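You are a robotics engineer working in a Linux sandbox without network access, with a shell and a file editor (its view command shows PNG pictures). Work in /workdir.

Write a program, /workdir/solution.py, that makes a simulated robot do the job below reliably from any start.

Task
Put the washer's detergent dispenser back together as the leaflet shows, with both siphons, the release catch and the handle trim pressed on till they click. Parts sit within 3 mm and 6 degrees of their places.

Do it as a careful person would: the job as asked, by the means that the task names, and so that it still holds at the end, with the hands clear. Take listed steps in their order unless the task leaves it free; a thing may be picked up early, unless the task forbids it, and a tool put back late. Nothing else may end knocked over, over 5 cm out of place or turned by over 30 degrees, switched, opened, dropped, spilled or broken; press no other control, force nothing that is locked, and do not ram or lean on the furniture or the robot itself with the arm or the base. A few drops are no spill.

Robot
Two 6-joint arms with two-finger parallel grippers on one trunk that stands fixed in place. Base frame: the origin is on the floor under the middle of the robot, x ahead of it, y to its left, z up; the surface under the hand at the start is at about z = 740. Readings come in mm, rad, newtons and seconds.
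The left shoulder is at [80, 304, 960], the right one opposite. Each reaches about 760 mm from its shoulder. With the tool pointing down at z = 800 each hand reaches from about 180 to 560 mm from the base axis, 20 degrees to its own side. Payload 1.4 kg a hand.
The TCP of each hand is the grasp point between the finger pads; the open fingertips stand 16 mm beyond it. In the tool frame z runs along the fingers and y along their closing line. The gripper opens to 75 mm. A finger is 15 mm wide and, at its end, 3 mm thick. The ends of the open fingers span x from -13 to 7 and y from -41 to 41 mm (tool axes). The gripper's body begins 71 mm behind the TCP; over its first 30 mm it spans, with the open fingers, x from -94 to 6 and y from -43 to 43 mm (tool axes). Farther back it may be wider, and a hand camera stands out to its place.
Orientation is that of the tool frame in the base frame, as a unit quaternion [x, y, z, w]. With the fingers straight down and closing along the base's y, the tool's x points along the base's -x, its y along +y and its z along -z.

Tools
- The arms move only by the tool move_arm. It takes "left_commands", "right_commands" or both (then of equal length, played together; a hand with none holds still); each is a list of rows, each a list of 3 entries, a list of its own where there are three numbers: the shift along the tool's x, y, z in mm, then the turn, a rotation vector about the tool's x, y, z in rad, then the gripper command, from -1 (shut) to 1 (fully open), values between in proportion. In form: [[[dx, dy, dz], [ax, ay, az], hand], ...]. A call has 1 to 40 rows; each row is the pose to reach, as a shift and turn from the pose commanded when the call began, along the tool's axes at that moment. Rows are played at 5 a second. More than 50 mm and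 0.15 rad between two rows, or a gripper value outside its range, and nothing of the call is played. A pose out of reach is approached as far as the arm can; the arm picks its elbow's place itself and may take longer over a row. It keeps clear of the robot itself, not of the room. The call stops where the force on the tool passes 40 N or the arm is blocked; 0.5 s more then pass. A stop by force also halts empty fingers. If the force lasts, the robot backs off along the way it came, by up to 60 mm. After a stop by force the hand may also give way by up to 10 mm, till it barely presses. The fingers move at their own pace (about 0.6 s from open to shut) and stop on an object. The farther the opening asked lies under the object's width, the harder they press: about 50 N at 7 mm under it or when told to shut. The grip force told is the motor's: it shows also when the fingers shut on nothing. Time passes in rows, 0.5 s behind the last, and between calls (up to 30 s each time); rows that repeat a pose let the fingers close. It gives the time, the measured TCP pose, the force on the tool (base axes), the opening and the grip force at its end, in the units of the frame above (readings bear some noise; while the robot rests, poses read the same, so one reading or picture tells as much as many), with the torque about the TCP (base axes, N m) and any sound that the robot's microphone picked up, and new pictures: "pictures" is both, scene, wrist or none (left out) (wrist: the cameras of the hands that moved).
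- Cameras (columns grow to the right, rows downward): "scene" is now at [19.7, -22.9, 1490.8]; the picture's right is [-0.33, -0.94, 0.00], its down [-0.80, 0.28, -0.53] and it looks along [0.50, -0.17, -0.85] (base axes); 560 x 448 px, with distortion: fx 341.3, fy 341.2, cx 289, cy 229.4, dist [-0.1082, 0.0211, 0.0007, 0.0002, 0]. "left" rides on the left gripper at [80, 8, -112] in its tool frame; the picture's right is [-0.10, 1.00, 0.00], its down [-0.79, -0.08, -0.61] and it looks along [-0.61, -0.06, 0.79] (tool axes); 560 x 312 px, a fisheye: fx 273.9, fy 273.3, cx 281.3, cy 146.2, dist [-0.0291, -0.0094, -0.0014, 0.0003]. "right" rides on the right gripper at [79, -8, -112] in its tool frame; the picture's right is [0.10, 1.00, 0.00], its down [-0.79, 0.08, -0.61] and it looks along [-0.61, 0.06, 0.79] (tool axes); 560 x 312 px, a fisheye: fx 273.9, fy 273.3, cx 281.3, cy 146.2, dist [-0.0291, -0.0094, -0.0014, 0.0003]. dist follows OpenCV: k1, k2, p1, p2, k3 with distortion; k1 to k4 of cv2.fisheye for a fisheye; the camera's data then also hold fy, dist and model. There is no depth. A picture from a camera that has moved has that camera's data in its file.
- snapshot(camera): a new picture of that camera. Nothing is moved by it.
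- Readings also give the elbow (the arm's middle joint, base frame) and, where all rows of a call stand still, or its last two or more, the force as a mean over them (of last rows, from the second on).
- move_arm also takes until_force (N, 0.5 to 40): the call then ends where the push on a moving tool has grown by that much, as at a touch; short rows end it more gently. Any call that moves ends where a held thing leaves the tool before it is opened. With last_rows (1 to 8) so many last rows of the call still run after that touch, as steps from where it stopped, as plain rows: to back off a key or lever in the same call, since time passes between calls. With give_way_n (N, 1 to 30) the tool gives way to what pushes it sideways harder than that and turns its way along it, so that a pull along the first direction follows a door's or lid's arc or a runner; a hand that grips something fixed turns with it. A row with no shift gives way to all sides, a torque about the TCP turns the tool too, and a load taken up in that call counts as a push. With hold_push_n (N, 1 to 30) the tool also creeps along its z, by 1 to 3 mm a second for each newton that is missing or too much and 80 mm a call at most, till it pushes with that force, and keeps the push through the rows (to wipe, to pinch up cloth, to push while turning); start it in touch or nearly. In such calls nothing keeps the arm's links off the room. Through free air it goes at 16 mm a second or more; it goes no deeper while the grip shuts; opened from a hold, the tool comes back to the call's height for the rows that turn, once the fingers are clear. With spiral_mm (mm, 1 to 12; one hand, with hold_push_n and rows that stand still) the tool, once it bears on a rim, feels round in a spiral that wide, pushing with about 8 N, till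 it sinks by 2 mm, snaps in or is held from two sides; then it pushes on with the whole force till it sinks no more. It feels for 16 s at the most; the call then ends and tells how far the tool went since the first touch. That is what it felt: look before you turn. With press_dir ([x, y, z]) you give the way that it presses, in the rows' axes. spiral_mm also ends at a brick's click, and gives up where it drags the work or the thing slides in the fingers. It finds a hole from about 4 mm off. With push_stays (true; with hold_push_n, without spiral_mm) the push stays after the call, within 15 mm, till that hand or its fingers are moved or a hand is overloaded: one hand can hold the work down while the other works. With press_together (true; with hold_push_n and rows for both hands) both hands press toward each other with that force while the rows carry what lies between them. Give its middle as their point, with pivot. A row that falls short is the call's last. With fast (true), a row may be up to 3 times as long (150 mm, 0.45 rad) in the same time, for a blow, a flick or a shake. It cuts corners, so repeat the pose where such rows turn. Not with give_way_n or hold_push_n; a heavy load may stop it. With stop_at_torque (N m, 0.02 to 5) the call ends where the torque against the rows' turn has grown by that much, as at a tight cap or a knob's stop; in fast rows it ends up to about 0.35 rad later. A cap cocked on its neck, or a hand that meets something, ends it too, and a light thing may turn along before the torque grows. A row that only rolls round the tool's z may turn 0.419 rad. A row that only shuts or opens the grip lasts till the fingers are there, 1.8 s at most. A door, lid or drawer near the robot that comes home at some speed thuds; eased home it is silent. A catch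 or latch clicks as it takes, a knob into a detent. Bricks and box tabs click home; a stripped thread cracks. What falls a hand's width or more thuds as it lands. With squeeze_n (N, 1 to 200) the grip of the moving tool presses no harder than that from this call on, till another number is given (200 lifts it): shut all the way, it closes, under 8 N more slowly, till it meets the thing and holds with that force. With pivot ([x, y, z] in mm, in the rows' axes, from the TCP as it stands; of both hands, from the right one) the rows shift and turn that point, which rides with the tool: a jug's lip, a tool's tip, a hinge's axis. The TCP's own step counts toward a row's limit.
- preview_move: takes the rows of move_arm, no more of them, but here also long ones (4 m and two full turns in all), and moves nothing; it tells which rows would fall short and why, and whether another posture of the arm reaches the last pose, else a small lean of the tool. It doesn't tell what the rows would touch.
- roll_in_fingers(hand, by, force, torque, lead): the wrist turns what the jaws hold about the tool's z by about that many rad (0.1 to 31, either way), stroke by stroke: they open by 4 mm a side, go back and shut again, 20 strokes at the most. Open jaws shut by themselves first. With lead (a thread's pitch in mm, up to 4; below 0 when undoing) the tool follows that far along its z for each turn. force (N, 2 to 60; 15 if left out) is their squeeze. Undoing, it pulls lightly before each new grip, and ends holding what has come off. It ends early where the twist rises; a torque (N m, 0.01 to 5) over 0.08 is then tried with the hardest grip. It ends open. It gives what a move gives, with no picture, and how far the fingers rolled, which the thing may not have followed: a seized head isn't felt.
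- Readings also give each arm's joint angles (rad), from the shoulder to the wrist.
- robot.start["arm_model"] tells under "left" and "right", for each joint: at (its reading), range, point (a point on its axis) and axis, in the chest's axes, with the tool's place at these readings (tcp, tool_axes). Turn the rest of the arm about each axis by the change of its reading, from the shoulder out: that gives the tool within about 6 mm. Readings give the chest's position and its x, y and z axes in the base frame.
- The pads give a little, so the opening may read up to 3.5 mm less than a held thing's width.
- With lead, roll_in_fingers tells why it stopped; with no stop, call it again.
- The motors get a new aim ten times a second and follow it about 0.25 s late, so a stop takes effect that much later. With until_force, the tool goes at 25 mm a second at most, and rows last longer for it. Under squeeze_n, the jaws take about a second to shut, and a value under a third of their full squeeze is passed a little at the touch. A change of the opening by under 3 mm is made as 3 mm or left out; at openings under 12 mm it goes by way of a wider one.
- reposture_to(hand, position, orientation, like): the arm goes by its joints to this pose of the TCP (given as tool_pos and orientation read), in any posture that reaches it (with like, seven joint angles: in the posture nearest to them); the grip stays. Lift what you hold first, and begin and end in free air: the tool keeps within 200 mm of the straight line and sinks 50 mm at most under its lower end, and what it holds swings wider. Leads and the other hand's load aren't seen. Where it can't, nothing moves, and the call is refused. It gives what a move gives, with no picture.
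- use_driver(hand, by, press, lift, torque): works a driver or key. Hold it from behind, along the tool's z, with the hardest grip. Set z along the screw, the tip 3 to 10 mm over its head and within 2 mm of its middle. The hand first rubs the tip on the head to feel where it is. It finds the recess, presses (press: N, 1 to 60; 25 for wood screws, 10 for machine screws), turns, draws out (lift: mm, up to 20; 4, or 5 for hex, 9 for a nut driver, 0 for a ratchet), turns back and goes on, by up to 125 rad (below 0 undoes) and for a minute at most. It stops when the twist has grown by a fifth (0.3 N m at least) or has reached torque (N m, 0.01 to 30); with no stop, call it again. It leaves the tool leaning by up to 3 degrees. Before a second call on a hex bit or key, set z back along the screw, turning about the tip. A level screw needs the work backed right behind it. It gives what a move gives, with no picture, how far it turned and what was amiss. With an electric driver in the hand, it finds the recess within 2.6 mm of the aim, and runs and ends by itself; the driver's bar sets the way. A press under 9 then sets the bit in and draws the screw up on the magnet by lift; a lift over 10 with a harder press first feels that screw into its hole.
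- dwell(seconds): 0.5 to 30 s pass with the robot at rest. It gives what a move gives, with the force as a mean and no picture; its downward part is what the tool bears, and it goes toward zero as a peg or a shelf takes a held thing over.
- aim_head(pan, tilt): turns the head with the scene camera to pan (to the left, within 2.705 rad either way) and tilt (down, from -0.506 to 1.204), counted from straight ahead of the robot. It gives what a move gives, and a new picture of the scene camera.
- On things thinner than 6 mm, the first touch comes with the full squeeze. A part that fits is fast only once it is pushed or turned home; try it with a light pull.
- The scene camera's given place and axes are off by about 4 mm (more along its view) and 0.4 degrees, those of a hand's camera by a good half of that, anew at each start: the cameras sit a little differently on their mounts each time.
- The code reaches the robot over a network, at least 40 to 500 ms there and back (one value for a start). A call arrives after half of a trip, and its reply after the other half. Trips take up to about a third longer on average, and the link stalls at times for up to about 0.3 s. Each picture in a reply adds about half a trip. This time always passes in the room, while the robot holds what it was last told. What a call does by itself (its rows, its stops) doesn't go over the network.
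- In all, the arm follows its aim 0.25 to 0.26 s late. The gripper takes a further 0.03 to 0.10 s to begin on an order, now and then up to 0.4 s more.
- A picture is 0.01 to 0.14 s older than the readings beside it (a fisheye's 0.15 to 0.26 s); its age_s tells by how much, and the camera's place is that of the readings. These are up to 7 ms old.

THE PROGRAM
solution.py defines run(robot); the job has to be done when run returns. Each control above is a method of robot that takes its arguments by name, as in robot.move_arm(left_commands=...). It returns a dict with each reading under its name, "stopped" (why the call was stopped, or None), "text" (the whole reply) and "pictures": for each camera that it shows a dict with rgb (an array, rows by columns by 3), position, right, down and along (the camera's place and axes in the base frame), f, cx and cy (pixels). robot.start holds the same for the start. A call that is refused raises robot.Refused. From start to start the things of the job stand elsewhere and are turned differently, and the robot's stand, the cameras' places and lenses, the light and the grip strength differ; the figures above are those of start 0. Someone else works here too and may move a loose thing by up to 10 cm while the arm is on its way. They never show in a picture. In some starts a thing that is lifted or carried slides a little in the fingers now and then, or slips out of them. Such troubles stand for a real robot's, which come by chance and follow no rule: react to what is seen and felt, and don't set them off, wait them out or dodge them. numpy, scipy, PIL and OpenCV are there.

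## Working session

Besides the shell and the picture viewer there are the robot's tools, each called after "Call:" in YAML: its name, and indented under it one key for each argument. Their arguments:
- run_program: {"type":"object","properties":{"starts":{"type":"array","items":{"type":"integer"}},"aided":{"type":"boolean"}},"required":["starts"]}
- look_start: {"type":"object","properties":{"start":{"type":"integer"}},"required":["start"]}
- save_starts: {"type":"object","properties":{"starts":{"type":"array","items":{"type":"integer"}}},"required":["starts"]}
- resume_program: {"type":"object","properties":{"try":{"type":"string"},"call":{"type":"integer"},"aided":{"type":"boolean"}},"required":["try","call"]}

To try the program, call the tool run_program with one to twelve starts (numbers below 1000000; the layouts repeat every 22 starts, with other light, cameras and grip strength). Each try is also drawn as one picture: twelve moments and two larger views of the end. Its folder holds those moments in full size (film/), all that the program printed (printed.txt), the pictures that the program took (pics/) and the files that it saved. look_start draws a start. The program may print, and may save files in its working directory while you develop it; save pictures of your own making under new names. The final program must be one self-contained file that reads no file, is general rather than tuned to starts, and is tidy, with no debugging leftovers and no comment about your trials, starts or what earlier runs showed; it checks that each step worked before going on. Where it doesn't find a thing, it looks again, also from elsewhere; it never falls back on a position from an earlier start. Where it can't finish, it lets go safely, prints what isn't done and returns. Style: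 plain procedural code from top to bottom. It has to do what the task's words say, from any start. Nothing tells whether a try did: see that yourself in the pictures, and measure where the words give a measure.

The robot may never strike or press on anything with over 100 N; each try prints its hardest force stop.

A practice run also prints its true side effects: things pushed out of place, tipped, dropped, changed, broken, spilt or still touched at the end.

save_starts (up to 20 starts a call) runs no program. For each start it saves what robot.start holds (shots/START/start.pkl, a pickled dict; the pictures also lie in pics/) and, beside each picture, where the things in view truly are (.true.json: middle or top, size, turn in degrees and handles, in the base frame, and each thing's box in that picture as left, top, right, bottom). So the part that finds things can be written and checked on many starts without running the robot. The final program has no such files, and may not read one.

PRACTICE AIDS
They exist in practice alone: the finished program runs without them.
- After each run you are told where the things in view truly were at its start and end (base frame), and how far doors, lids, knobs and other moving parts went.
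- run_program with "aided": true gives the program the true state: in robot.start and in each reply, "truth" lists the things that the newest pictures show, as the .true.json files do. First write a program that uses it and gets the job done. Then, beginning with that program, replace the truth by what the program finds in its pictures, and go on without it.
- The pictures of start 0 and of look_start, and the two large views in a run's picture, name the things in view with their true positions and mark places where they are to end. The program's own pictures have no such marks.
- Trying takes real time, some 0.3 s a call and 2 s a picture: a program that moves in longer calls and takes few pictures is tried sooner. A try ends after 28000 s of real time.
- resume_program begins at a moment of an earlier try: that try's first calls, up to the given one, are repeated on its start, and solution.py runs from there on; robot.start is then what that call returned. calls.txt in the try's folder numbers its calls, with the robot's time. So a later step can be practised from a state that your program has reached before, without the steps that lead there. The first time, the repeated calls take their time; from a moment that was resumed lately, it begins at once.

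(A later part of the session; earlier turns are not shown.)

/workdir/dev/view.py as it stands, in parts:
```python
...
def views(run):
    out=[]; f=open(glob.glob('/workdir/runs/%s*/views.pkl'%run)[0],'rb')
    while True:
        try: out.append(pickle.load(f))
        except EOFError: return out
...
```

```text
..................................................................................................................................................................................................................................................................................................................................................................................................................................................................................................................................................................................................................................................................................................................................................................................................................................................................................................................................................................................................................................................................................................................................................................................................................................................................................................................................................................................................................................................................................................................................................................................................................................................................................................................................................................................................................................................................................................................................................................................................................................................................................................................................................................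.................................................................................................................................................................................................................................................................................................................................................................................................................................

start 426: the program ran to its end; ended at 970 s after 325 calls; force stops 0; side effects: none; picture: runs/059_start426/film.png
truly, at the start (base frame, mm): detergent dispenser middle [567.0, 33.0, 768.0], turned -97.0 degrees; gel flap middle [427.0, 368.0, 779.0], turned -119.0 degrees; bleach baffle middle [378.0, 281.0, 779.0], turned -119.0 degrees; softener cover middle [320.0, -190.0, 753.0], turned -114.0 degrees; front panel middle [490.0, 378.0, 782.0], turned -109.0 degrees; blue siphon middle [560.0, -231.0, 749.0], turned 8.0 degrees; green siphon middle [488.0, -316.0, 749.0], turned 115.0 degrees; release catch middle [397.0, 50.0, 751.0], turned -164.0 degrees; handle trim middle [538.0, -137.0, 747.0], turned 167.0 degrees; slotted rest middle [438.0, 305.0, 750.0], turned -119.0 degrees; drying mat middle [557.0, 34.0, 741.0], turned -97.0 degrees
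truly, at the end (base frame, mm): detergent dispenser middle [370.0, 0.0, 767.0], turned -159.0 degrees; gel flap middle [426.0, -26.0, 779.0], turned -159.0 degrees; bleach baffle middle [322.0, -31.0, 778.0], turned -159.0 degrees; softener cover middle [376.0, -49.0, 799.0], turned 21.0 degrees; front panel middle [335.0, 91.0, 779.0], turned -159.0 degrees; green siphon middle [338.0, -72.0, 766.0], turned 173.0 degrees; release catch middle [440.0, -60.0, 794.0], turned -160.0 degrees; handle trim middle [332.0, 98.0, 816.0], turned -159.0 degrees; slotted rest middle [438.0, 305.0, 750.0], turned -119.0 degrees
.............................................................................................................................................................................................................................................................................................................................................................................................................................................................................................................................................................................................................................................................................................................................................................................................................................................................................................................................................................................................................................................................................................................................................................................................................................................................................................................................................................................................................................................................................................................................................................................................................................................................................................................................................................................................................................................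......................................................................................................................................................................................................................................................................................................................................................................................................................................................................................................................................................................................................................................................................................................................................................

start 427: the program ran to its end; ended at 1213 s after 381 calls; force stops 0; side effects: none; picture: runs/059_start427/film.png
truly, at the start (base frame, mm): detergent dispenser middle [639.0, -108.0, 768.0], turned -88.0 degrees; gel flap middle [474.0, 176.0, 779.0], turned -79.0 degrees; bleach baffle middle [494.0, 78.0, 779.0], turned -79.0 degrees; softener cover middle [518.0, -450.0, 753.0], turned 141.0 degrees; front panel middle [646.0, 181.0, 780.0], turned -162.0 degrees; blue siphon middle [626.0, -303.0, 749.0], turned -135.0 degrees; green siphon middle [464.0, -211.0, 749.0], turned 138.0 degrees; release catch middle [375.0, -300.0, 751.0], turned -136.0 degrees; handle trim middle [422.0, -87.0, 747.0], turned -168.0 degrees; slotted rest middle [523.0, 135.0, 750.0], turned -79.0 degrees
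truly, at the end (base frame, mm): detergent dispenser middle [400.0, -77.0, 765.0], turned 20.0 degrees; gel flap middle [343.0, -50.0, 776.0], turned 20.0 degrees; bleach baffle middle [448.0, -47.0, 776.0], turned 20.0 degrees; softener cover middle [393.0, -28.0, 797.0], turned -160.0 degrees; front panel middle [434.0, -168.0, 779.0], turned 20.0 degrees; green siphon middle [432.0, -5.0, 765.0], turned 146.0 degrees; release catch middle [330.0, -16.0, 791.0], turned 22.0 degrees; handle trim middle [436.0, -175.0, 815.0], turned -159.0 degrees
..................................................................................................................................................................................................................................................................................................................................................................................................................................................................................................................................................................................................................................................................................................................................................................................................................................................................................................................................................................................................................................................................................................................................................................................................................................................................................................................................................................................................................................................................................................................................................................................................................................................................................................................................................................................................................................................................................................................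.................................................................................................................................................................................................................................................................................................................................................................................................................................................................................................................................................................................................................................................................................

start 429: the program ran to its end; ended at 1169 s after 375 calls; force stops 0; side effects: none; picture: runs/059_start429/film.png
truly, at the start (base frame, mm): detergent dispenser middle [616.0, 58.0, 768.0], turned -102.0 degrees; gel flap middle [501.0, 400.0, 779.0], turned -81.0 degrees; bleach baffle middle [516.0, 302.0, 779.0], turned -81.0 degrees; softener cover middle [722.0, -229.0, 753.0], turned -109.0 degrees; front panel middle [346.0, 284.0, 776.0], turned -82.0 degrees; blue siphon middle [397.0, 75.0, 749.0], turned 164.0 degrees; green siphon middle [387.0, 155.0, 749.0], turned -9.0 degrees; release catch middle [410.0, -11.0, 751.0], turned -128.0 degrees; handle trim middle [563.0, -149.0, 747.0], turned -155.0 degrees; slotted rest middle [548.0, 357.0, 750.0], turned -81.0 degrees; drying mat middle [607.0, 60.0, 741.0], turned -102.0 degrees
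truly, at the end (base frame, mm): detergent dispenser middle [369.0, -43.0, 765.0], turned -161.0 degrees; gel flap middle [426.0, -72.0, 776.0], turned 19.0 degrees; bleach baffle middle [321.0, -73.0, 776.0], turned -161.0 degrees; softener cover middle [375.0, -93.0, 797.0], turned -161.0 degrees; front panel middle [338.0, 50.0, 778.0], turned -161.0 degrees; green siphon middle [335.0, -114.0, 765.0], turned 180.0 degrees; release catch middle [437.0, -105.0, 791.0], turned 21.0 degrees; handle trim middle [336.0, 56.0, 815.0], turned -161.0 degrees; slotted rest middle [548.0, 357.0, 750.0], turned -81.0 degrees
............................................................................................................................................................................................................................................................................................................................................................................................................................................................................................................................................................................................................................................................................................................................................................................................................................................................................................................................................................................................................................................................................................................................................................................................................................................................................................................................................................................................................................................................................................................................................................................................................................................................................................................................................................................................................................................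.......................................................................................................................................................................................................................................................................................................................................................................................................................................................................................................................................................................................................................................................................................................................................................

start 430: the program ran to its end; ended at 1101 s after 343 calls; force stops 0; side effects: none; picture: runs/059_start430/film.png
truly, at the start (base frame, mm): detergent dispenser middle [303.0, 277.0, 765.0], turned -93.0 degrees; gel flap middle [389.0, 535.0, 779.0], turned -85.0 degrees; bleach baffle middle [398.0, 435.0, 779.0], turned -85.0 degrees; softener cover middle [355.0, 57.0, 753.0], turned -82.0 degrees; front panel middle [640.0, 479.0, 776.0], turned 92.0 degrees; blue siphon middle [523.0, -9.0, 749.0], turned 84.0 degrees; green siphon middle [504.0, 90.0, 749.0], turned -23.0 degrees; release catch middle [314.0, 156.0, 751.0], turned 56.0 degrees; handle trim middle [606.0, -16.0, 747.0], turned -144.0 degrees; slotted rest middle [433.0, 489.0, 750.0], turned -85.0 degrees; drying mat middle [520.0, 250.0, 741.0], turned -90.0 degrees
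truly, at the end (base frame, mm): detergent dispenser middle [462.0, 238.0, 768.0], turned -180.0 degrees; gel flap middle [507.0, 193.0, 779.0], turned -180.0 degrees; bleach baffle middle [407.0, 226.0, 779.0], turned 180.0 degrees; softener cover middle [451.0, 189.0, 800.0], turned 0.0 degrees; front panel middle [462.0, 335.0, 781.0], turned -180.0 degrees; green siphon middle [407.0, 182.0, 768.0], turned -180.0 degrees; release catch middle [506.0, 157.0, 794.0], turned -180.0 degrees; handle trim middle [462.0, 343.0, 818.0], turned 180.0 degrees; slotted rest middle [433.0, 489.0, 750.0], turned -85.0 degrees
............................................................................................................................................................................................................................................................................................................................................................................................................................................................................................................................................................................................................................................................................................................................................................................................................................................................................................................................................................................................................................................................................................................................................................................................................................................................................................................................................................................................................................................................................................................................................................................................................................................................................................................................................................................................................................................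.......................................................................................................................................................................................................................................................................................................................................................................................................................................................................................................................................................................................................................................................................................................................................................

start 432: the program ran to its end; ended at 1553 s after 474 calls; force stops 0; side effects: none; picture: runs/059_start432/film.png
truly, at the start (base frame, mm): detergent dispenser middle [542.0, 242.0, 768.0], turned -88.0 degrees; gel flap middle [528.0, 570.0, 779.0], turned -124.0 degrees; bleach baffle middle [472.0, 487.0, 779.0], turned -124.0 degrees; softener cover middle [654.0, 10.0, 753.0], turned 53.0 degrees; front panel middle [307.0, 285.0, 776.0], turned -81.0 degrees; blue siphon middle [549.0, -13.0, 749.0], turned -159.0 degrees; green siphon middle [337.0, -99.0, 749.0], turned 13.0 degrees; release catch middle [711.0, -89.0, 751.0], turned 67.0 degrees; handle trim middle [477.0, 64.0, 747.0], turned 134.0 degrees; drying mat middle [532.0, 242.0, 741.0], turned -88.0 degrees; slotted rest middle [533.0, 506.0, 750.0], turned -124.0 degrees
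truly, at the end (base frame, mm): detergent dispenser middle [461.0, 277.0, 768.0], turned 0.0 degrees; gel flap middle [528.0, 570.0, 779.0], turned -124.0 degrees; bleach baffle middle [472.0, 487.0, 779.0], turned -124.0 degrees; softener cover middle [654.0, 10.0, 753.0], turned 53.0 degrees; front panel middle [307.0, 285.0, 776.0], turned -81.0 degrees; blue siphon middle [472.0, 329.0, 768.0], turned 25.0 degrees; green siphon middle [384.0, -180.0, 749.0], turned 31.0 degrees; release catch middle [711.0, -89.0, 751.0], turned 67.0 degrees; handle trim middle [477.0, 64.0, 747.0], turned 134.0 degrees; slotted rest middle [533.0, 506.0, 750.0], turned -124.0 degrees
...................................................................................................................................................................................................................................................................................................................................................................................................................................................................................................................................................................................................................................................................................................................................................................................................................................................................................................................................................................................................................................................................................................................................................................................................................................................................................................................................................................................................................................................................................................................................................................................................................................................................................................................................................................................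................................................................................................................................................................................................................................................................................................................................................................................................................................................................................................................................................................................................................................................................................................................................................................................................................

start 434: the program ran to its end; ended at 936 s after 312 calls; force stops 0; side effects: none; picture: runs/059_start434/film.png
truly, at the start (base frame, mm): detergent dispenser middle [587.0, -48.0, 768.0], turned -92.0 degrees; gel flap middle [511.0, 278.0, 779.0], turned -85.0 degrees; bleach baffle middle [519.0, 178.0, 779.0], turned -85.0 degrees; softener cover middle [349.0, -266.0, 753.0], turned 167.0 degrees; front panel middle [375.0, 274.0, 776.0], turned 136.0 degrees; blue siphon middle [367.0, -89.0, 749.0], turned 138.0 degrees; green siphon middle [557.0, -394.0, 749.0], turned 3.0 degrees; release catch middle [470.0, -325.0, 751.0], turned -53.0 degrees; handle trim middle [374.0, 9.0, 747.0], turned -111.0 degrees; slotted rest middle [555.0, 231.0, 750.0], turned -85.0 degrees; drying mat middle [577.0, -48.0, 741.0], turned -92.0 degrees
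truly, at the end (base frame, mm): detergent dispenser middle [371.0, -1.0, 767.0], turned -160.0 degrees; gel flap middle [427.0, -29.0, 779.0], turned 19.0 degrees; bleach baffle middle [322.0, -31.0, 777.0], turned -161.0 degrees; softener cover middle [375.0, -51.0, 799.0], turned -160.0 degrees; front panel middle [338.0, 91.0, 779.0], turned -160.0 degrees; green siphon middle [337.0, -72.0, 766.0], turned 82.0 degrees; release catch middle [439.0, -63.0, 794.0], turned 20.0 degrees; handle trim middle [335.0, 98.0, 816.0], turned 19.0 degrees
...................................................................................................................................................................................................................................................................................................................................................................................................................................................................................................................................................................................................................................................................................................................................................................................................................................................................................................................................................................................................................................................................................................................................................................................................................................................................................................................................................................................................................................................................................................................................................................................................................................................................................................................................................................................................................................................................................................................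................................................................................................................................................................................................................................................................................................................................................................................................................................................................................................................................................................................................................................................................................

start 435: the program ran to its end; ended at 1226 s after 400 calls; force stops 0; side effects: none; picture: runs/059_start435/film.png
truly, at the start (base frame, mm): detergent dispenser middle [622.0, -127.0, 768.0], turned -135.0 degrees; gel flap middle [763.0, 135.0, 779.0], turned -133.0 degrees; bleach baffle middle [695.0, 61.0, 779.0], turned -133.0 degrees; softener cover middle [279.0, -374.0, 753.0], turned -45.0 degrees; front panel middle [552.0, 166.0, 776.0], turned 8.0 degrees; blue siphon middle [519.0, -378.0, 749.0], turned 135.0 degrees; green siphon middle [494.0, -279.0, 749.0], turned 87.0 degrees; release catch middle [283.0, -290.0, 751.0], turned -31.0 degrees; handle trim middle [424.0, 6.0, 747.0], turned 13.0 degrees; drying mat middle [615.0, -120.0, 741.0], turned -135.0 degrees
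truly, at the end (base frame, mm): detergent dispenser middle [398.0, -159.0, 767.0], turned -159.0 degrees; gel flap middle [455.0, -185.0, 779.0], turned -159.0 degrees; bleach baffle middle [349.0, -189.0, 777.0], turned -159.0 degrees; softener cover middle [403.0, -208.0, 798.0], turned -159.0 degrees; front panel middle [363.0, -68.0, 780.0], turned -159.0 degrees; blue siphon middle [406.0, -211.0, 766.0], turned -130.0 degrees; green siphon middle [366.0, -231.0, 765.0], turned 14.0 degrees; release catch middle [467.0, -219.0, 793.0], turned 22.0 degrees; handle trim middle [360.0, -61.0, 816.0], turned 20.0 degrees
......................................................................................................................................................................................................................................................................................................................................................................................................................................................................................................................................................................................................................................................................................................................................................................................................................................................................................................................................................................................................................................................................................................................................................................................................................................................................................................................................................................................................................................................................................................................................................................................................................................................................................................................................................................................................................................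.............................................................................................................................................................................................................................................................................................................................................................................................................................................................................................................................................................................................................................................................................................................................................................

start 436: the program ran to its end; ended at 1244 s after 435 calls; force stops 0; side effects: none; picture: runs/059_start436/film.png
truly, at the start (base frame, mm): detergent dispenser middle [450.0, 8.0, 767.0], turned -131.0 degrees; gel flap middle [732.0, 12.0, 779.0], turned -132.0 degrees; bleach baffle middle [666.0, -63.0, 779.0], turned -132.0 degrees; softener cover middle [203.0, -208.0, 753.0], turned -50.0 degrees; front panel middle [623.0, 118.0, 776.0], turned -79.0 degrees; blue siphon middle [317.0, -96.0, 749.0], turned -171.0 degrees; green siphon middle [390.0, -332.0, 749.0], turned 99.0 degrees; release catch middle [350.0, -420.0, 751.0], turned 41.0 degrees; handle trim middle [308.0, -234.0, 747.0], turned -128.0 degrees; drying mat middle [544.0, -191.0, 741.0], turned -135.0 degrees; leaflet middle [704.0, -413.0, 873.0], turned -147.0 degrees
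truly, at the end (base frame, mm): detergent dispenser middle [429.0, -81.0, 767.0], turned -140.0 degrees; gel flap middle [491.0, -87.0, 780.0], turned -140.0 degrees; bleach baffle middle [394.0, -126.0, 779.0], turned -140.0 degrees; softener cover middle [451.0, -124.0, 800.0], turned -140.0 degrees; front panel middle [366.0, -6.0, 778.0], turned -140.0 degrees; green siphon middle [423.0, -159.0, 768.0], turned -14.0 degrees; release catch middle [514.0, -114.0, 795.0], turned -140.0 degrees; handle trim middle [360.0, 0.0, 814.0], turned -140.0 degrees
........................................................................................................................................................................................................................................................................................................................................................................................................................................................................................................................................................................................................................................................................................................................................................................................................................................................................................................................................................................................................................................................................................................................................................................................................................................................................................................................................................................................................................................................................................................................................................................................................................................................................................................................................................................................................................................................................................................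...........................................................................................................................................................................................................................................................................................................................................................................................................................................................................................................................................................................................................................................................................................

start 439: the program ran to its end; ended at 955 s after 325 calls; force stops 0; side effects: none; picture: runs/059_start439/film.png
truly, at the start (base frame, mm): detergent dispenser middle [384.0, 303.0, 767.0], turned -144.0 degrees; gel flap middle [437.0, 598.0, 779.0], turned -91.0 degrees; bleach baffle middle [435.0, 499.0, 779.0], turned -91.0 degrees; softener cover middle [472.0, -66.0, 753.0], turned 146.0 degrees; front panel middle [643.0, 541.0, 776.0], turned -47.0 degrees; blue siphon middle [382.0, 100.0, 749.0], turned -43.0 degrees; green siphon middle [537.0, 100.0, 749.0], turned 77.0 degrees; release catch middle [559.0, 178.0, 751.0], turned -175.0 degrees; handle trim middle [627.0, -76.0, 747.0], turned -109.0 degrees; slotted rest middle [476.0, 548.0, 750.0], turned -91.0 degrees; drying mat middle [570.0, 300.0, 741.0], turned -90.0 degrees
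truly, at the end (base frame, mm): detergent dispenser middle [384.0, 301.0, 767.0], turned -144.0 degrees; gel flap middle [445.0, 290.0, 779.0], turned -144.0 degrees; bleach baffle middle [346.0, 259.0, 778.0], turned -144.0 degrees; softener cover middle [403.0, 256.0, 799.0], turned -144.0 degrees; front panel middle [326.0, 380.0, 779.0], turned -144.0 degrees; green siphon middle [372.0, 223.0, 766.0], turned 165.0 degrees; release catch middle [467.0, 261.0, 794.0], turned 34.0 degrees; handle trim middle [321.0, 386.0, 815.0], turned 35.0 degrees; slotted rest middle [476.0, 548.0, 750.0], turned -91.0 degrees
............................................................................................................................................................................................................................................................................................................................................................................................................................................................................................................................................................................................................................................................................................................................................................................................................................................................................................................................................................................................................................................................................................................................................................................................................................................................................................................................................................................................................................................................................................................................................................................................................................................................................................................................................................................................................................................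.......................................................................................................................................................................................................................................................................................................................................................................................................................................................................................................................................................................................................................................................................................................................................................
```

```bash
cd /workdir; python dev/sum.py 059 | cut -c1-260; grep -n -E "plan|SEATED|LOST|PUT BACK|room|inspect|mouth|shut|lifted|CRASH|Not fit" runs/059_start432/printed.txt | cut -c1-200 | sed -n 12,150p
```

```text
418 L0 bls:1@16 grs:1@14 slid soc:2 rec:3@18 gef:1 blb:1 frp:1 hat:5@22 All parts are fitted. t=1324
419 L1 bls:1@16 grs:1@10 soc:3 rec:4@16 gef:1 blb:1 frp:1 slid hat:1@18 All parts are fitted. t=1143
422 L4 bls:1@16 grs:1@15 soc:4 SQ SQ rec:13@21 gef:1 blb:1 frp:1 hat:1@20 All parts are fitted. t=1136
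426 L8 bls:1@17 grs:1@16 soc:1 rec:1@17 gef:1 blb:1 frp:1 hat:1@16 All parts are fitted. t=968
427 L9 bls:1@13 grs:1@16 soc:1 rec:1@17 gef:1 slid blb:1 frp:1 slid hat:3@16 All parts are fitted. t=1212
429 L11 bls:1@19 grs:1@16 soc:3 rec:1@21 gef:1 blb:1 slid slid frp:1 hat:4@14 All parts are fitted. t=1167
430 L12 slid bls:1@18 grs:1@13 soc:4 rec:2@19 gef:1 blb:1 frp:5 slid hat:2@14 All parts are fitted. t=1100
432 L14 slid bls:1@17 Not fitted: green siphon, so t=1552
434 L16 slid bls:1@19 grs:1@13 soc:1 rec:2@16 gef:1 blb:1 frp:1 hat:1@12 All parts are fitted. t=935
435 L17 STOP LOST bls:1@14 grs:1@11 soc:2 rec:3@18 gef:1 NOMOVE blb:1 frp:1 hat:4@14 All parts are fitted. t=1225
436 L18 bls:1@14 grs:1@18 soc:4 rec:2@15 NOMOVE slid gef:2 blb:1 frp:1 hat:8@15 All parts are fitted. t=1243
439 L21 bls:1@18 grs:1@16 soc:2 rec:1@16 gef:1 blb:1 slid frp:1 hat:1@18 All parts are fitted. t=954
22:#8   shut 6.2 [-0.4 -0.  -2.2][-0.   0.4  0. ]
23:  lifted 0.95 6.0 [-0.3 -1.7 -2.6][0.2 0.3 0.1]
26:#11 inspect dispenser left 0.82 [460.1 263.2 767.6] [-0.  0.  1.]
34:#18 inspect blue siphon right 0.99 [553.3 -11.  749. ] [1. 0. 0.]
35:#19 mouth blue siphon 0.0 1.32
36:plan blue siphon 6.9 right w18+24 lean 30->30 skew 0 roll 8->-80 m 0.64 0.66 to [ 430. -198.] up [1. 0. 0.] yaw 0 gap 24
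41:#23   shut 17.2 [2.1 0.  0.2][0.  0.4 0. ]
43:  lifted 0.65 17.2 [ 1.7  0.  -0.9][0.  0.3 0. ]
47:#26 inspect blue siphon right 0.92 [ 425.2 -174.6  749.1] [ 1. -0.  0.]
48:#27 mouth blue siphon 0.0 1.78
49:plan blue siphon 4.6 left w18+24 lean 49->-39 skew 0 roll -33->48 m 0.78 0.44 to [295.  45.] up [0. 0. 1.] yaw 120 gap 24
51:#28 inspect blue siphon right 0.96 [ 424.7 -178.6  749. ] [ 1.  0. -0.]
52:#29 mouth blue siphon 0.0 0.28
53:plan blue siphon 5.6 left w18+24 lean 49->-39 skew 0 roll -34->48 m 0.73 0.44 to [295.  45.] up [0. 0. 1.] yaw 120 gap 24
59:#34   shut 17.2 [ 2.5 -0.   0.8][-0.   0.3  0. ]
62:  lifted 0.92 17.2 [ 0.3 -0.  -3.9][-0.   0.1 -0. ]
65:#37 inspect blue siphon left 0.91 [295.2  45.  757.4] [0. 0. 1.]
66:#38 mouth blue siphon 35.0 0.04
67:plan blue siphon 1.3 left w18+24 lean 0->0 skew 0 roll 48->-3 m 0.86 0.58 to SEAT up [-0. -0.  1.] yaw 90 gap 9
73:#43   shut 17.1 [-0.3  0.   1.1][0.  0.1 0. ]
74:  lifted 0.92 17.1 [-0.4  0.1  0.6][-0.2 -0.  -0. ]
90:#50 SEATED blue siphon clicked True t=411
91:inspect green siphon right 0.98 [334.7 -98.6 748.2] [ 1. -0.  0.]
92:#51 mouth green siphon 35.0 0.20
93:plan green siphon 6.1 right w18+24 lean 0->0 skew 0 roll 21->-8 m 0.94 0.92 to [ 400. -171.] up [1. 0. 0.] yaw 119 gap 24
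98:#55   shut 17.1 [ 1.   0.  -1.4][0.  0.4 0. ]
100:  lifted 0.79 17.1 [ 0.9 -0.2 -1.4][0.  0.5 0.1]
103:#58 inspect green siphon right 0.93 [ 382.4 -180.4  748.5] [ 1. -0. -0.]
104:#59 mouth green siphon 0.0 0.27
105:plan green siphon 4.8 right w18+24 lean 49->-39 skew 0 roll -8->98 m 0.25 0.35 to [340.  90.] up [0. 0. 1.] yaw 30 gap 24
108:#61 inspect green siphon right 0.83 [ 383.4 -182.5  748.4] [ 1. -0.  0.]
109:#62 mouth green siphon 35.0 0.36
110:plan green siphon 5.8 right w18+24 lean 49->-39 skew 0 roll -9->98 m 0.25 0.35 to [340.  90.] up [0. 0. 1.] yaw 30 gap 24
113:#64 inspect green siphon right 0.81 [ 381.6 -179.6  748.7] [ 1. -0. -0.]
114:#65 mouth green siphon 0.0 0.21
115:plan green siphon 6.1 right w18+24 lean 0->0 skew 0 roll -6->-8 m 0.93 0.92 to [ 400. -171.] up [1. 0. 0.] yaw 119 gap 24
120:#69   shut 17.4 [-0.6  0.   0.4][0. 0. 0.]
122:  lifted 0.83 17.3 [-0.7  0.3  0.2][-0.   0.  -0.1]
125:#72 inspect green siphon right 0.91 [ 383.8 -180.5  748.6] [ 1. -0. -0.]
126:#73 mouth green siphon 0.0 0.30
127:plan green siphon 4.8 right w18+24 lean 49->-39 skew 0 roll -11->98 m 0.26 0.35 to [340.  90.] up [0. 0. 1.] yaw 30 gap 24
130:#75 inspect green siphon right 0.81 [ 384.6 -181.7  748.5] [ 1. -0.  0.]
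131:#76 mouth green siphon 35.0 0.30
132:plan green siphon 5.8 right w18+24 lean 49->-39 skew 0 roll -12->98 m 0.27 0.35 to [340.  90.] up [0. 0. 1.] yaw 30 gap 24
135:#78 inspect green siphon right 0.92 [ 383.6 -179.7  748.6] [ 1.  0. -0.]
136:#79 mouth green siphon 0.0 0.21
137:plan green siphon 6.1 right w18+24 lean 0->0 skew 0 roll -9->-8 m 0.93 0.92 to [ 400. -171.] up [1. 0. 0.] yaw 119 gap 24
141:#82   shut 17.2 [-1.2 -0.  -0.6][-0.   0.1 -0. ]
143:  lifted 0.70 17.1 [-1.5 -0.3 -1.5][ 0.  -0.   0.1]
146:#85 inspect green siphon right 0.94 [ 383.7 -180.6  748.5] [1. 0. 0.]
147:#86 mouth green siphon 35.0 0.10
148:plan green siphon 4.8 right w18+24 lean 49->-39 skew 0 roll -7->98 m 0.25 0.35 to [340.  90.] up [0. 0. 1.] yaw 30 gap 24
151:#88 inspect green siphon right 0.82 [ 385.2 -183.2  748.5] [ 1. -0.  0.]
152:#89 mouth green siphon 35.0 0.30
153:plan green siphon 5.8 right w18+24 lean 49->-39 skew 0 roll -9->98 m 0.26 0.35 to [340.  90.] up [0. 0. 1.] yaw 30 gap 24
156:#91 inspect green siphon right 0.88 [ 383.5 -179.3  748.6] [ 1.  0. -0.]
157:#92 mouth green siphon 0.0 0.24
158:plan green siphon 6.1 right w18+24 lean 0->0 skew 0 roll -6->-8 m 0.93 0.92 to [ 400. -171.] up [1. 0. 0.] yaw 119 gap 24
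163:#96   shut 17.1 [-1.5  0.  -1.6][ 0. -0.  0.]
165:  lifted 0.87 17.1 [-1.6 -0.  -1.8][ 0. -0. -0.]
168:#99 inspect green siphon right 0.91 [ 382.1 -181.6  748.5] [ 1. -0. -0.]
169:#100 mouth green siphon 0.0 0.26
170:plan green siphon 4.8 right w18+24 lean 49->-39 skew 0 roll -9->98 m 0.25 0.35 to [340.  90.] up [0. 0. 1.] yaw 30 gap 24
173:#102 inspect green siphon right 0.83 [ 382.7 -183.7  748.3] [ 1.  0. -0.]
174:#103 mouth green siphon 35.0 0.37
175:plan green siphon 5.8 right w18+24 lean 49->-39 skew 0 roll -8->98 m 0.24 0.35 to [340.  90.] up [0. 0. 1.] yaw 30 gap 24
178:#105 inspect green siphon right 0.88 [ 381.6 -180.7  748.6] [ 1.  0. -0.]
179:#106 mouth green siphon 0.0 0.18
180:plan green siphon 6.1 right w18+24 lean 0->0 skew 0 roll -8->-8 m 0.93 0.92 to [ 400. -171.] up [1. 0. 0.] yaw 119 gap 24
185:#110   shut 17.2 [-0.3  0.  -0.4][ 0.  0. -0.]
187:  lifted 0.87 17.1 [-0.3  0.2 -0.2][-0.   0.1 -0.1]
190:#113 inspect green siphon right 0.91 [ 382.1 -180.5  748.5] [ 1. -0. -0.]
191:#114 mouth green siphon 0.0 0.26
192:plan green siphon 4.8 right w18+24 lean 49->-39 skew 0 roll -10->98 m 0.25 0.35 to [340.  90.] up [0. 0. 1.] yaw 30 gap 24
195:#116 inspect green siphon right 0.80 [ 382.8 -183.3  748.3] [ 1. -0.  0.]
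196:#117 mouth green siphon 35.0 0.31
197:plan green siphon 5.8 right w18+24 lean 49->-39 skew 0 roll -10->98 m 0.25 0.35 to [340.  90.] up [0. 0. 1.] yaw 30 gap 24
200:#119 inspect green siphon right 0.88 [ 381.1 -180.6  748.5] [ 1. -0. -0.]
201:#120 mouth green siphon 0.0 0.26
202:plan green siphon 6.1 right w18+24 lean 0->0 skew 0 roll -9->-8 m 0.93 0.92 to [ 400. -171.] up [1. 0. 0.] yaw 119 gap 24
206:#123   shut 17.2 [-1.8 -0.  -1.6][-0.  -0.3 -0. ]
208:  lifted 0.65 17.2 [-2.1 -0.2 -2.7][ 0.  -0.4  0.1]
212:#126 inspect green siphon right 0.95 [ 383.6 -180.9  748.4] [1. 0. 0.]
213:#127 mouth green siphon 35.0 0.22
214:plan green siphon 4.8 right w18+24 lean 49->-39 skew 0 roll -7->98 m 0.25 0.35 to [340.  90.] up [0. 0. 1.] yaw 30 gap 24
217:#129 inspect green siphon right 0.84 [ 384.9 -182.7  748.4] [ 1. -0.  0.]
218:#130 mouth green siphon 35.0 0.23
219:plan green siphon 5.8 right w18+24 lean 49->-39 skew 0 roll -7->98 m 0.25 0.35 to [340.  90.] up [0. 0. 1.] yaw 30 gap 24
222:#132 inspect green siphon right 0.88 [ 383.2 -180.   748.6] [ 1.  0. -0.]
223:#133 mouth green siphon 0.0 0.27
224:plan green siphon 6.1 right w18+24 lean 0->0 skew 0 roll -5->-8 m 0.93 0.92 to [ 400. -171.] up [1. 0. 0.] yaw 119 gap 24
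228:#136   shut 17.1 [-1.3 -0.  -1. ][-0.   0.2  0. ]
230:  lifted 0.79 17.1 [-1.5 -0.2 -1.4][0.  0.2 0.1]
233:#139 inspect green siphon right 0.91 [ 383.6 -181.3  748.5] [ 1.  0. -0.]
234:#140 mouth green siphon 0.0 0.22
235:plan green siphon 4.8 right w18+24 lean 49->-39 skew 0 roll -8->98 m 0.25 0.35 to [340.  90.] up [0. 0. 1.] yaw 30 gap 24
238:#142 inspect green siphon right 0.80 [ 384.  -182.8  748.3] [ 1. -0.  0.]
239:#143 mouth green siphon 35.0 0.25
240:plan green siphon 5.8 right w18+24 lean 49->-39 skew 0 roll -8->98 m 0.25 0.35 to [340.  90.] up [0. 0. 1.] yaw 30 gap 24
243:#145 inspect green siphon right 0.95 [ 382.3 -180.8  748.5] [ 1. -0.  0.]
244:#146 mouth green siphon 35.0 0.17
245:plan green siphon 6.1 right w18+24 lean 0->0 skew 0 roll -7->-8 m 0.93 0.92 to [ 400. -171.] up [1. 0. 0.] yaw 119 gap 24
251:#151   shut 17.3 [-0.6  0.  -0.8][ 0.   0.2 -0. ]
253:  lifted 0.84 17.2 [-0.6  0.2 -0.6][-0.   0.3 -0.1]
256:#154 inspect green siphon right 0.91 [ 382.6 -181.1  748.5] [ 1.  0. -0.]
257:#155 mouth green siphon 0.0 0.29
258:plan green siphon 4.8 right w18+24 lean 49->-39 skew 0 roll -10->98 m 0.25 0.35 to [340.  90.] up [0. 0. 1.] yaw 30 gap 24
261:#157 inspect green siphon right 0.84 [ 382.8 -183.1  748.4] [ 1. -0.  0.]
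262:#158 mouth green siphon 35.0 0.24
263:plan green siphon 5.8 right w18+24 lean 49->-39 skew 0 roll -10->98 m 0.25 0.35 to [340.  90.] up [0. 0. 1.] yaw 30 gap 24
266:#160 inspect green siphon right 0.91 [ 381.3 -180.3  748.6] [ 1.  0. -0.]
267:#161 mouth green siphon 0.0 0.20
268:plan green siphon 6.1 right w18+24 lean 0->0 skew 0 roll -9->-8 m 0.93 0.92 to [ 400. -171.] up [1. 0. 0.] yaw 119 gap 24
273:#165   shut 17.1 [-1.3  0.  -0.7][0. 0. 0.]
275:  lifted 0.86 17.1 [-1.5 -0.2 -0.7][0.  0.1 0.1]
278:#168 inspect green siphon right 0.88 [ 381.3 -181.7  748.5] [ 1.  0. -0.]
279:#169 mouth green siphon 0.0 0.24
280:plan green siphon 4.8 right w18+24 lean 49->-39 skew 0 roll -8->98 m 0.24 0.35 to [340.  90.] up [0. 0. 1.] yaw 30 gap 24
283:#171 inspect green siphon right 0.80 [ 381.9 -184.4  748.5] [ 1. -0.  0.]
284:#172 mouth green siphon 35.0 0.24
285:plan green siphon 5.8 right w18+24 lean 49->-39 skew 0 roll -8->98 m 0.24 0.35 to [340.  90.] up [0. 0. 1.] yaw 30 gap 24
288:#174 inspect green siphon right 0.96 [ 379.6 -181.3  748.4] [1. 0. 0.]
289:#175 mouth green siphon 35.0 0.16
290:plan green siphon 6.1 right w18+24 lean 0->0 skew 0 roll -7->-8 m 0.94 0.92 to [ 400. -171.] up [1. 0. 0.] yaw 119 gap 24
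295:#179   shut 17.1 [-1.  -0.  -1.5][-0.  -0.2  0. ]
297:  lifted 0.81 17.1 [-1.  -0.2 -1.2][ 0.  -0.1  0.1]
300:#182 inspect green siphon right 0.86 [ 380.6 -181.6  748.6] [ 1. -0. -0.]
301:#183 mouth green siphon 0.0 0.29
302:plan green siphon 4.8 right w18+24 lean 49->-39 skew 0 roll -9->98 m 0.24 0.35 to [340.  90.] up [0. 0. 1.] yaw 30 gap 24
305:#185 inspect green siphon right 0.80 [ 382.4 -184.5  748.4] [ 1. -0.  0.]
306:#186 mouth green siphon 35.0 0.20
307:plan green siphon 5.8 right w18+24 lean 49->-39 skew 0 roll -9->98 m 0.24 0.35 to [340.  90.] up [0. 0. 1.] yaw 30 gap 24
310:#188 inspect green siphon right 0.91 [ 380.8 -180.8  748.5] [ 1.  0. -0.]
311:#189 mouth green siphon 0.0 0.20
312:plan green siphon 6.1 right w18+24 lean 0->0 skew 0 roll -7->-8 m 0.93 0.92 to [ 400. -171.] up [1. 0. 0.] yaw 119 gap 24
317:#193   shut 17.3 [-0.1  0.  -0.6][ 0.   0.1 -0. ]
319:  lifted 0.83 17.3 [-0.2  0.3 -0.7][-0.   0.2 -0.1]
322:#196 inspect green siphon right 0.93 [ 380.6 -182.7  748.5] [ 1. -0.  0.]
323:#197 mouth green siphon 35.0 0.25
```

```bash
cd /workdir && cat tmp/mv.py | head -30; python - <<'EOF'
import sys; __name__='x'; exec(open('/workdir/dev/view.py').read())
V=views('059_start432')
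print([(k,d['tag'],d.get('hand')) for k,d in enumerate(V[:70]) if d['tag'] in('inspect',)])
EOF
```

```text
import sys; A=sys.argv; __name__='x'; exec(open('/workdir/dev/view.py').read())
# mv.py size cols RUN:idx,idx:name[%*!] ...
ims=[]; cache={}
for a in A[3:]:
    run,idx,spec=a.split(':'); raw=spec.endswith('!'); spec=spec.rstrip('!'); full=spec.endswith('*'); pad=45 if spec.endswith('%') else 14; spec=spec.rstrip('*%')
    if run not in cache: cache={run:views(run.replace('_','_start'))}
    for i in idx.split(','):
        v=revive(cache[run][int(i)]); ims.append(show(v,[named(k) for k in spec.split('+')],int(A[1]),'%s %s %s'%(run,i,v['tag']),raw,full,pad))
cv2.imwrite('/workdir/tmp/v.png',tile(ims,int(A[2])))
[(12, 'inspect', 'left'), (19, 'inspect', 'right'), (27, 'inspect', 'right'), (29, 'inspect', 'right'), (38, 'inspect', 'left'), (51, 'inspect', 'right'), (59, 'inspect', 'right'), (62, 'inspect', 'right'), (65, 'inspect', 'right')]
```

```bash
cd /workdir && python tmp/mv.py 260 4 '059_432:19,27,29:blue!' '059_432:51,59,62,65,73,76,79:green!' '059_432:59,62:green'
```

```text
(no output)
```

View /workdir/tmp/v.png

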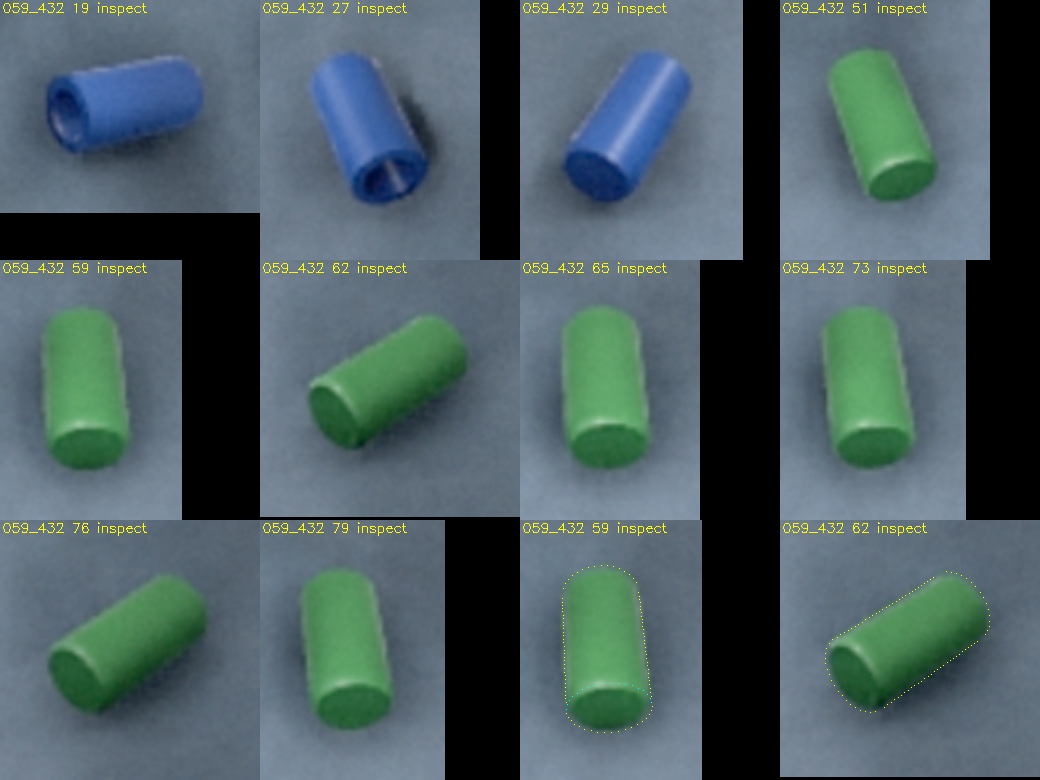

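```bash
cd /workdir && sed -n 103,126p runs/059_start432/printed.txt | cut -c1-200; sed -n 47,60p runs/059_start432/printed.txt | cut -c1-200; python tmp/mv.py 330 3 '059_432:61,64:green*' '059_432:61,64:green%' '059_432:28:blue*' '059_432:28:blue%'
```

```text
#58 inspect green siphon right 0.93 [ 382.4 -180.4  748.5] [ 1. -0. -0.]
#59 mouth green siphon 0.0 0.27
plan green siphon 4.8 right w18+24 lean 49->-39 skew 0 roll -8->98 m 0.25 0.35 to [340.  90.] up [0. 0. 1.] yaw 30 gap 24
  pick 0.76 [29.3 -2.6 43.7][-0.1 -0.4 -0.2] anchor [-3.8 -3.2 -4.8]
#60   pick 0.05 [ 5.5 -1.9 17.3][-0.   0.2 -0. ] anchor [-3.8 -3.2 -4.8]
#61 inspect green siphon right 0.83 [ 383.4 -182.5  748.4] [ 1. -0.  0.]
#62 mouth green siphon 35.0 0.36
plan green siphon 5.8 right w18+24 lean 49->-39 skew 0 roll -9->98 m 0.25 0.35 to [340.  90.] up [0. 0. 1.] yaw 30 gap 24
  pick 0.80 [30.3  1.2 44.4][ 0.4 -0.2  0.2] anchor [-5.2 -1.2 -4.8]
#63   pick 0.03 [ 4.  -2.7 17.3][ 0.3  0.2 -0. ] anchor [-5.2 -1.2 -4.8]
#64 inspect green siphon right 0.81 [ 381.6 -179.6  748.7] [ 1. -0. -0.]
#65 mouth green siphon 0.0 0.21
plan green siphon 6.1 right w18+24 lean 0->0 skew 0 roll -6->-8 m 0.93 0.92 to [ 400. -171.] up [1. 0. 0.] yaw 119 gap 24
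  pick 0.93 [-1.5  0.3 50.1][ 0.2  0.3 -1.6] anchor [0.7 1.1 0.1]
#66   pick 0.93 [-3.9 -2.5 18.8][ 0.  -0.   0.2] anchor [1.9 2.1 0.5]
#67   pick 0.75 [-1.3 -1.8 -0.3][ 0.  -0.2  1.1] anchor [2.6 0.7 0.6]
#68   pick 0.88 [-0.6  1.2  0.5][-0.   0.1 -0.7] anchor [2.4 1.  0.4]
#69   shut 17.4 [-0.6  0.   0.4][0. 0. 0.]
    slid? 0.83 0.83 [np.int64(28), np.int64(28)] [-0.4  0.3  0.1][-0.1  0.  -0.3]
  lifted 0.83 17.3 [-0.7  0.3  0.2][-0.   0.  -0.1]
#70   over spot 0.83 17.3 [-0.1  0.3 -0.2][-0.  -0.  -0.1]
#71   down [ 0.5  0.2 -0.7][ 0.1 -0.4 -0. ]
#72 inspect green siphon right 0.91 [ 383.8 -180.5  748.6] [ 1. -0. -0.]
#73 mouth green siphon 0.0 0.30
#26 inspect blue siphon right 0.92 [ 425.2 -174.6  749.1] [ 1. -0.  0.]
#27 mouth blue siphon 0.0 1.78
plan blue siphon 4.6 left w18+24 lean 49->-39 skew 0 roll -33->48 m 0.78 0.44 to [295.  45.] up [0. 0. 1.] yaw 120 gap 24
  pick 0.37 [23.8 -0.9 45.2][ 0.2 -0.   0.1] anchor [0. 0. 0.]
#28 inspect blue siphon right 0.96 [ 424.7 -178.6  749. ] [ 1.  0. -0.]
#29 mouth blue siphon 0.0 0.28
plan blue siphon 5.6 left w18+24 lean 49->-39 skew 0 roll -34->48 m 0.73 0.44 to [295.  45.] up [0. 0. 1.] yaw 120 gap 24
  pick 0.47 [ 24.3 -10.8  46.2][-1.8  0.2 -2. ] anchor [-7.4 -0.8  0.5]
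#30   pick 0.53 [ 7.   0.4 14.4][-0.3  0.2 -0.1] anchor [-6.4  0.3  1.8]
#31   pick 0.34 [ 0.6 -1.5  1.9][-0.2 -0.3  0.4] anchor [-6.4  0.3  1.8]
#32   pick 0.31 [3.  0.4 0.8][ 0.4  0.2 -0.1] anchor [-6.4  0.3  1.8]
#33   pick 0.37 [2.2 0.2 1.1][ 0.2  0.  -0.1] anchor [-6.4  0.3  1.8]
#34   shut 17.2 [ 2.5 -0.   0.8][-0.   0.3  0. ]
    slid? 0.00 0.92 [np.int64(21), np.int64(14)] [-2.2 -0.  -4.6][-0.  -0.2 -0. ]
```

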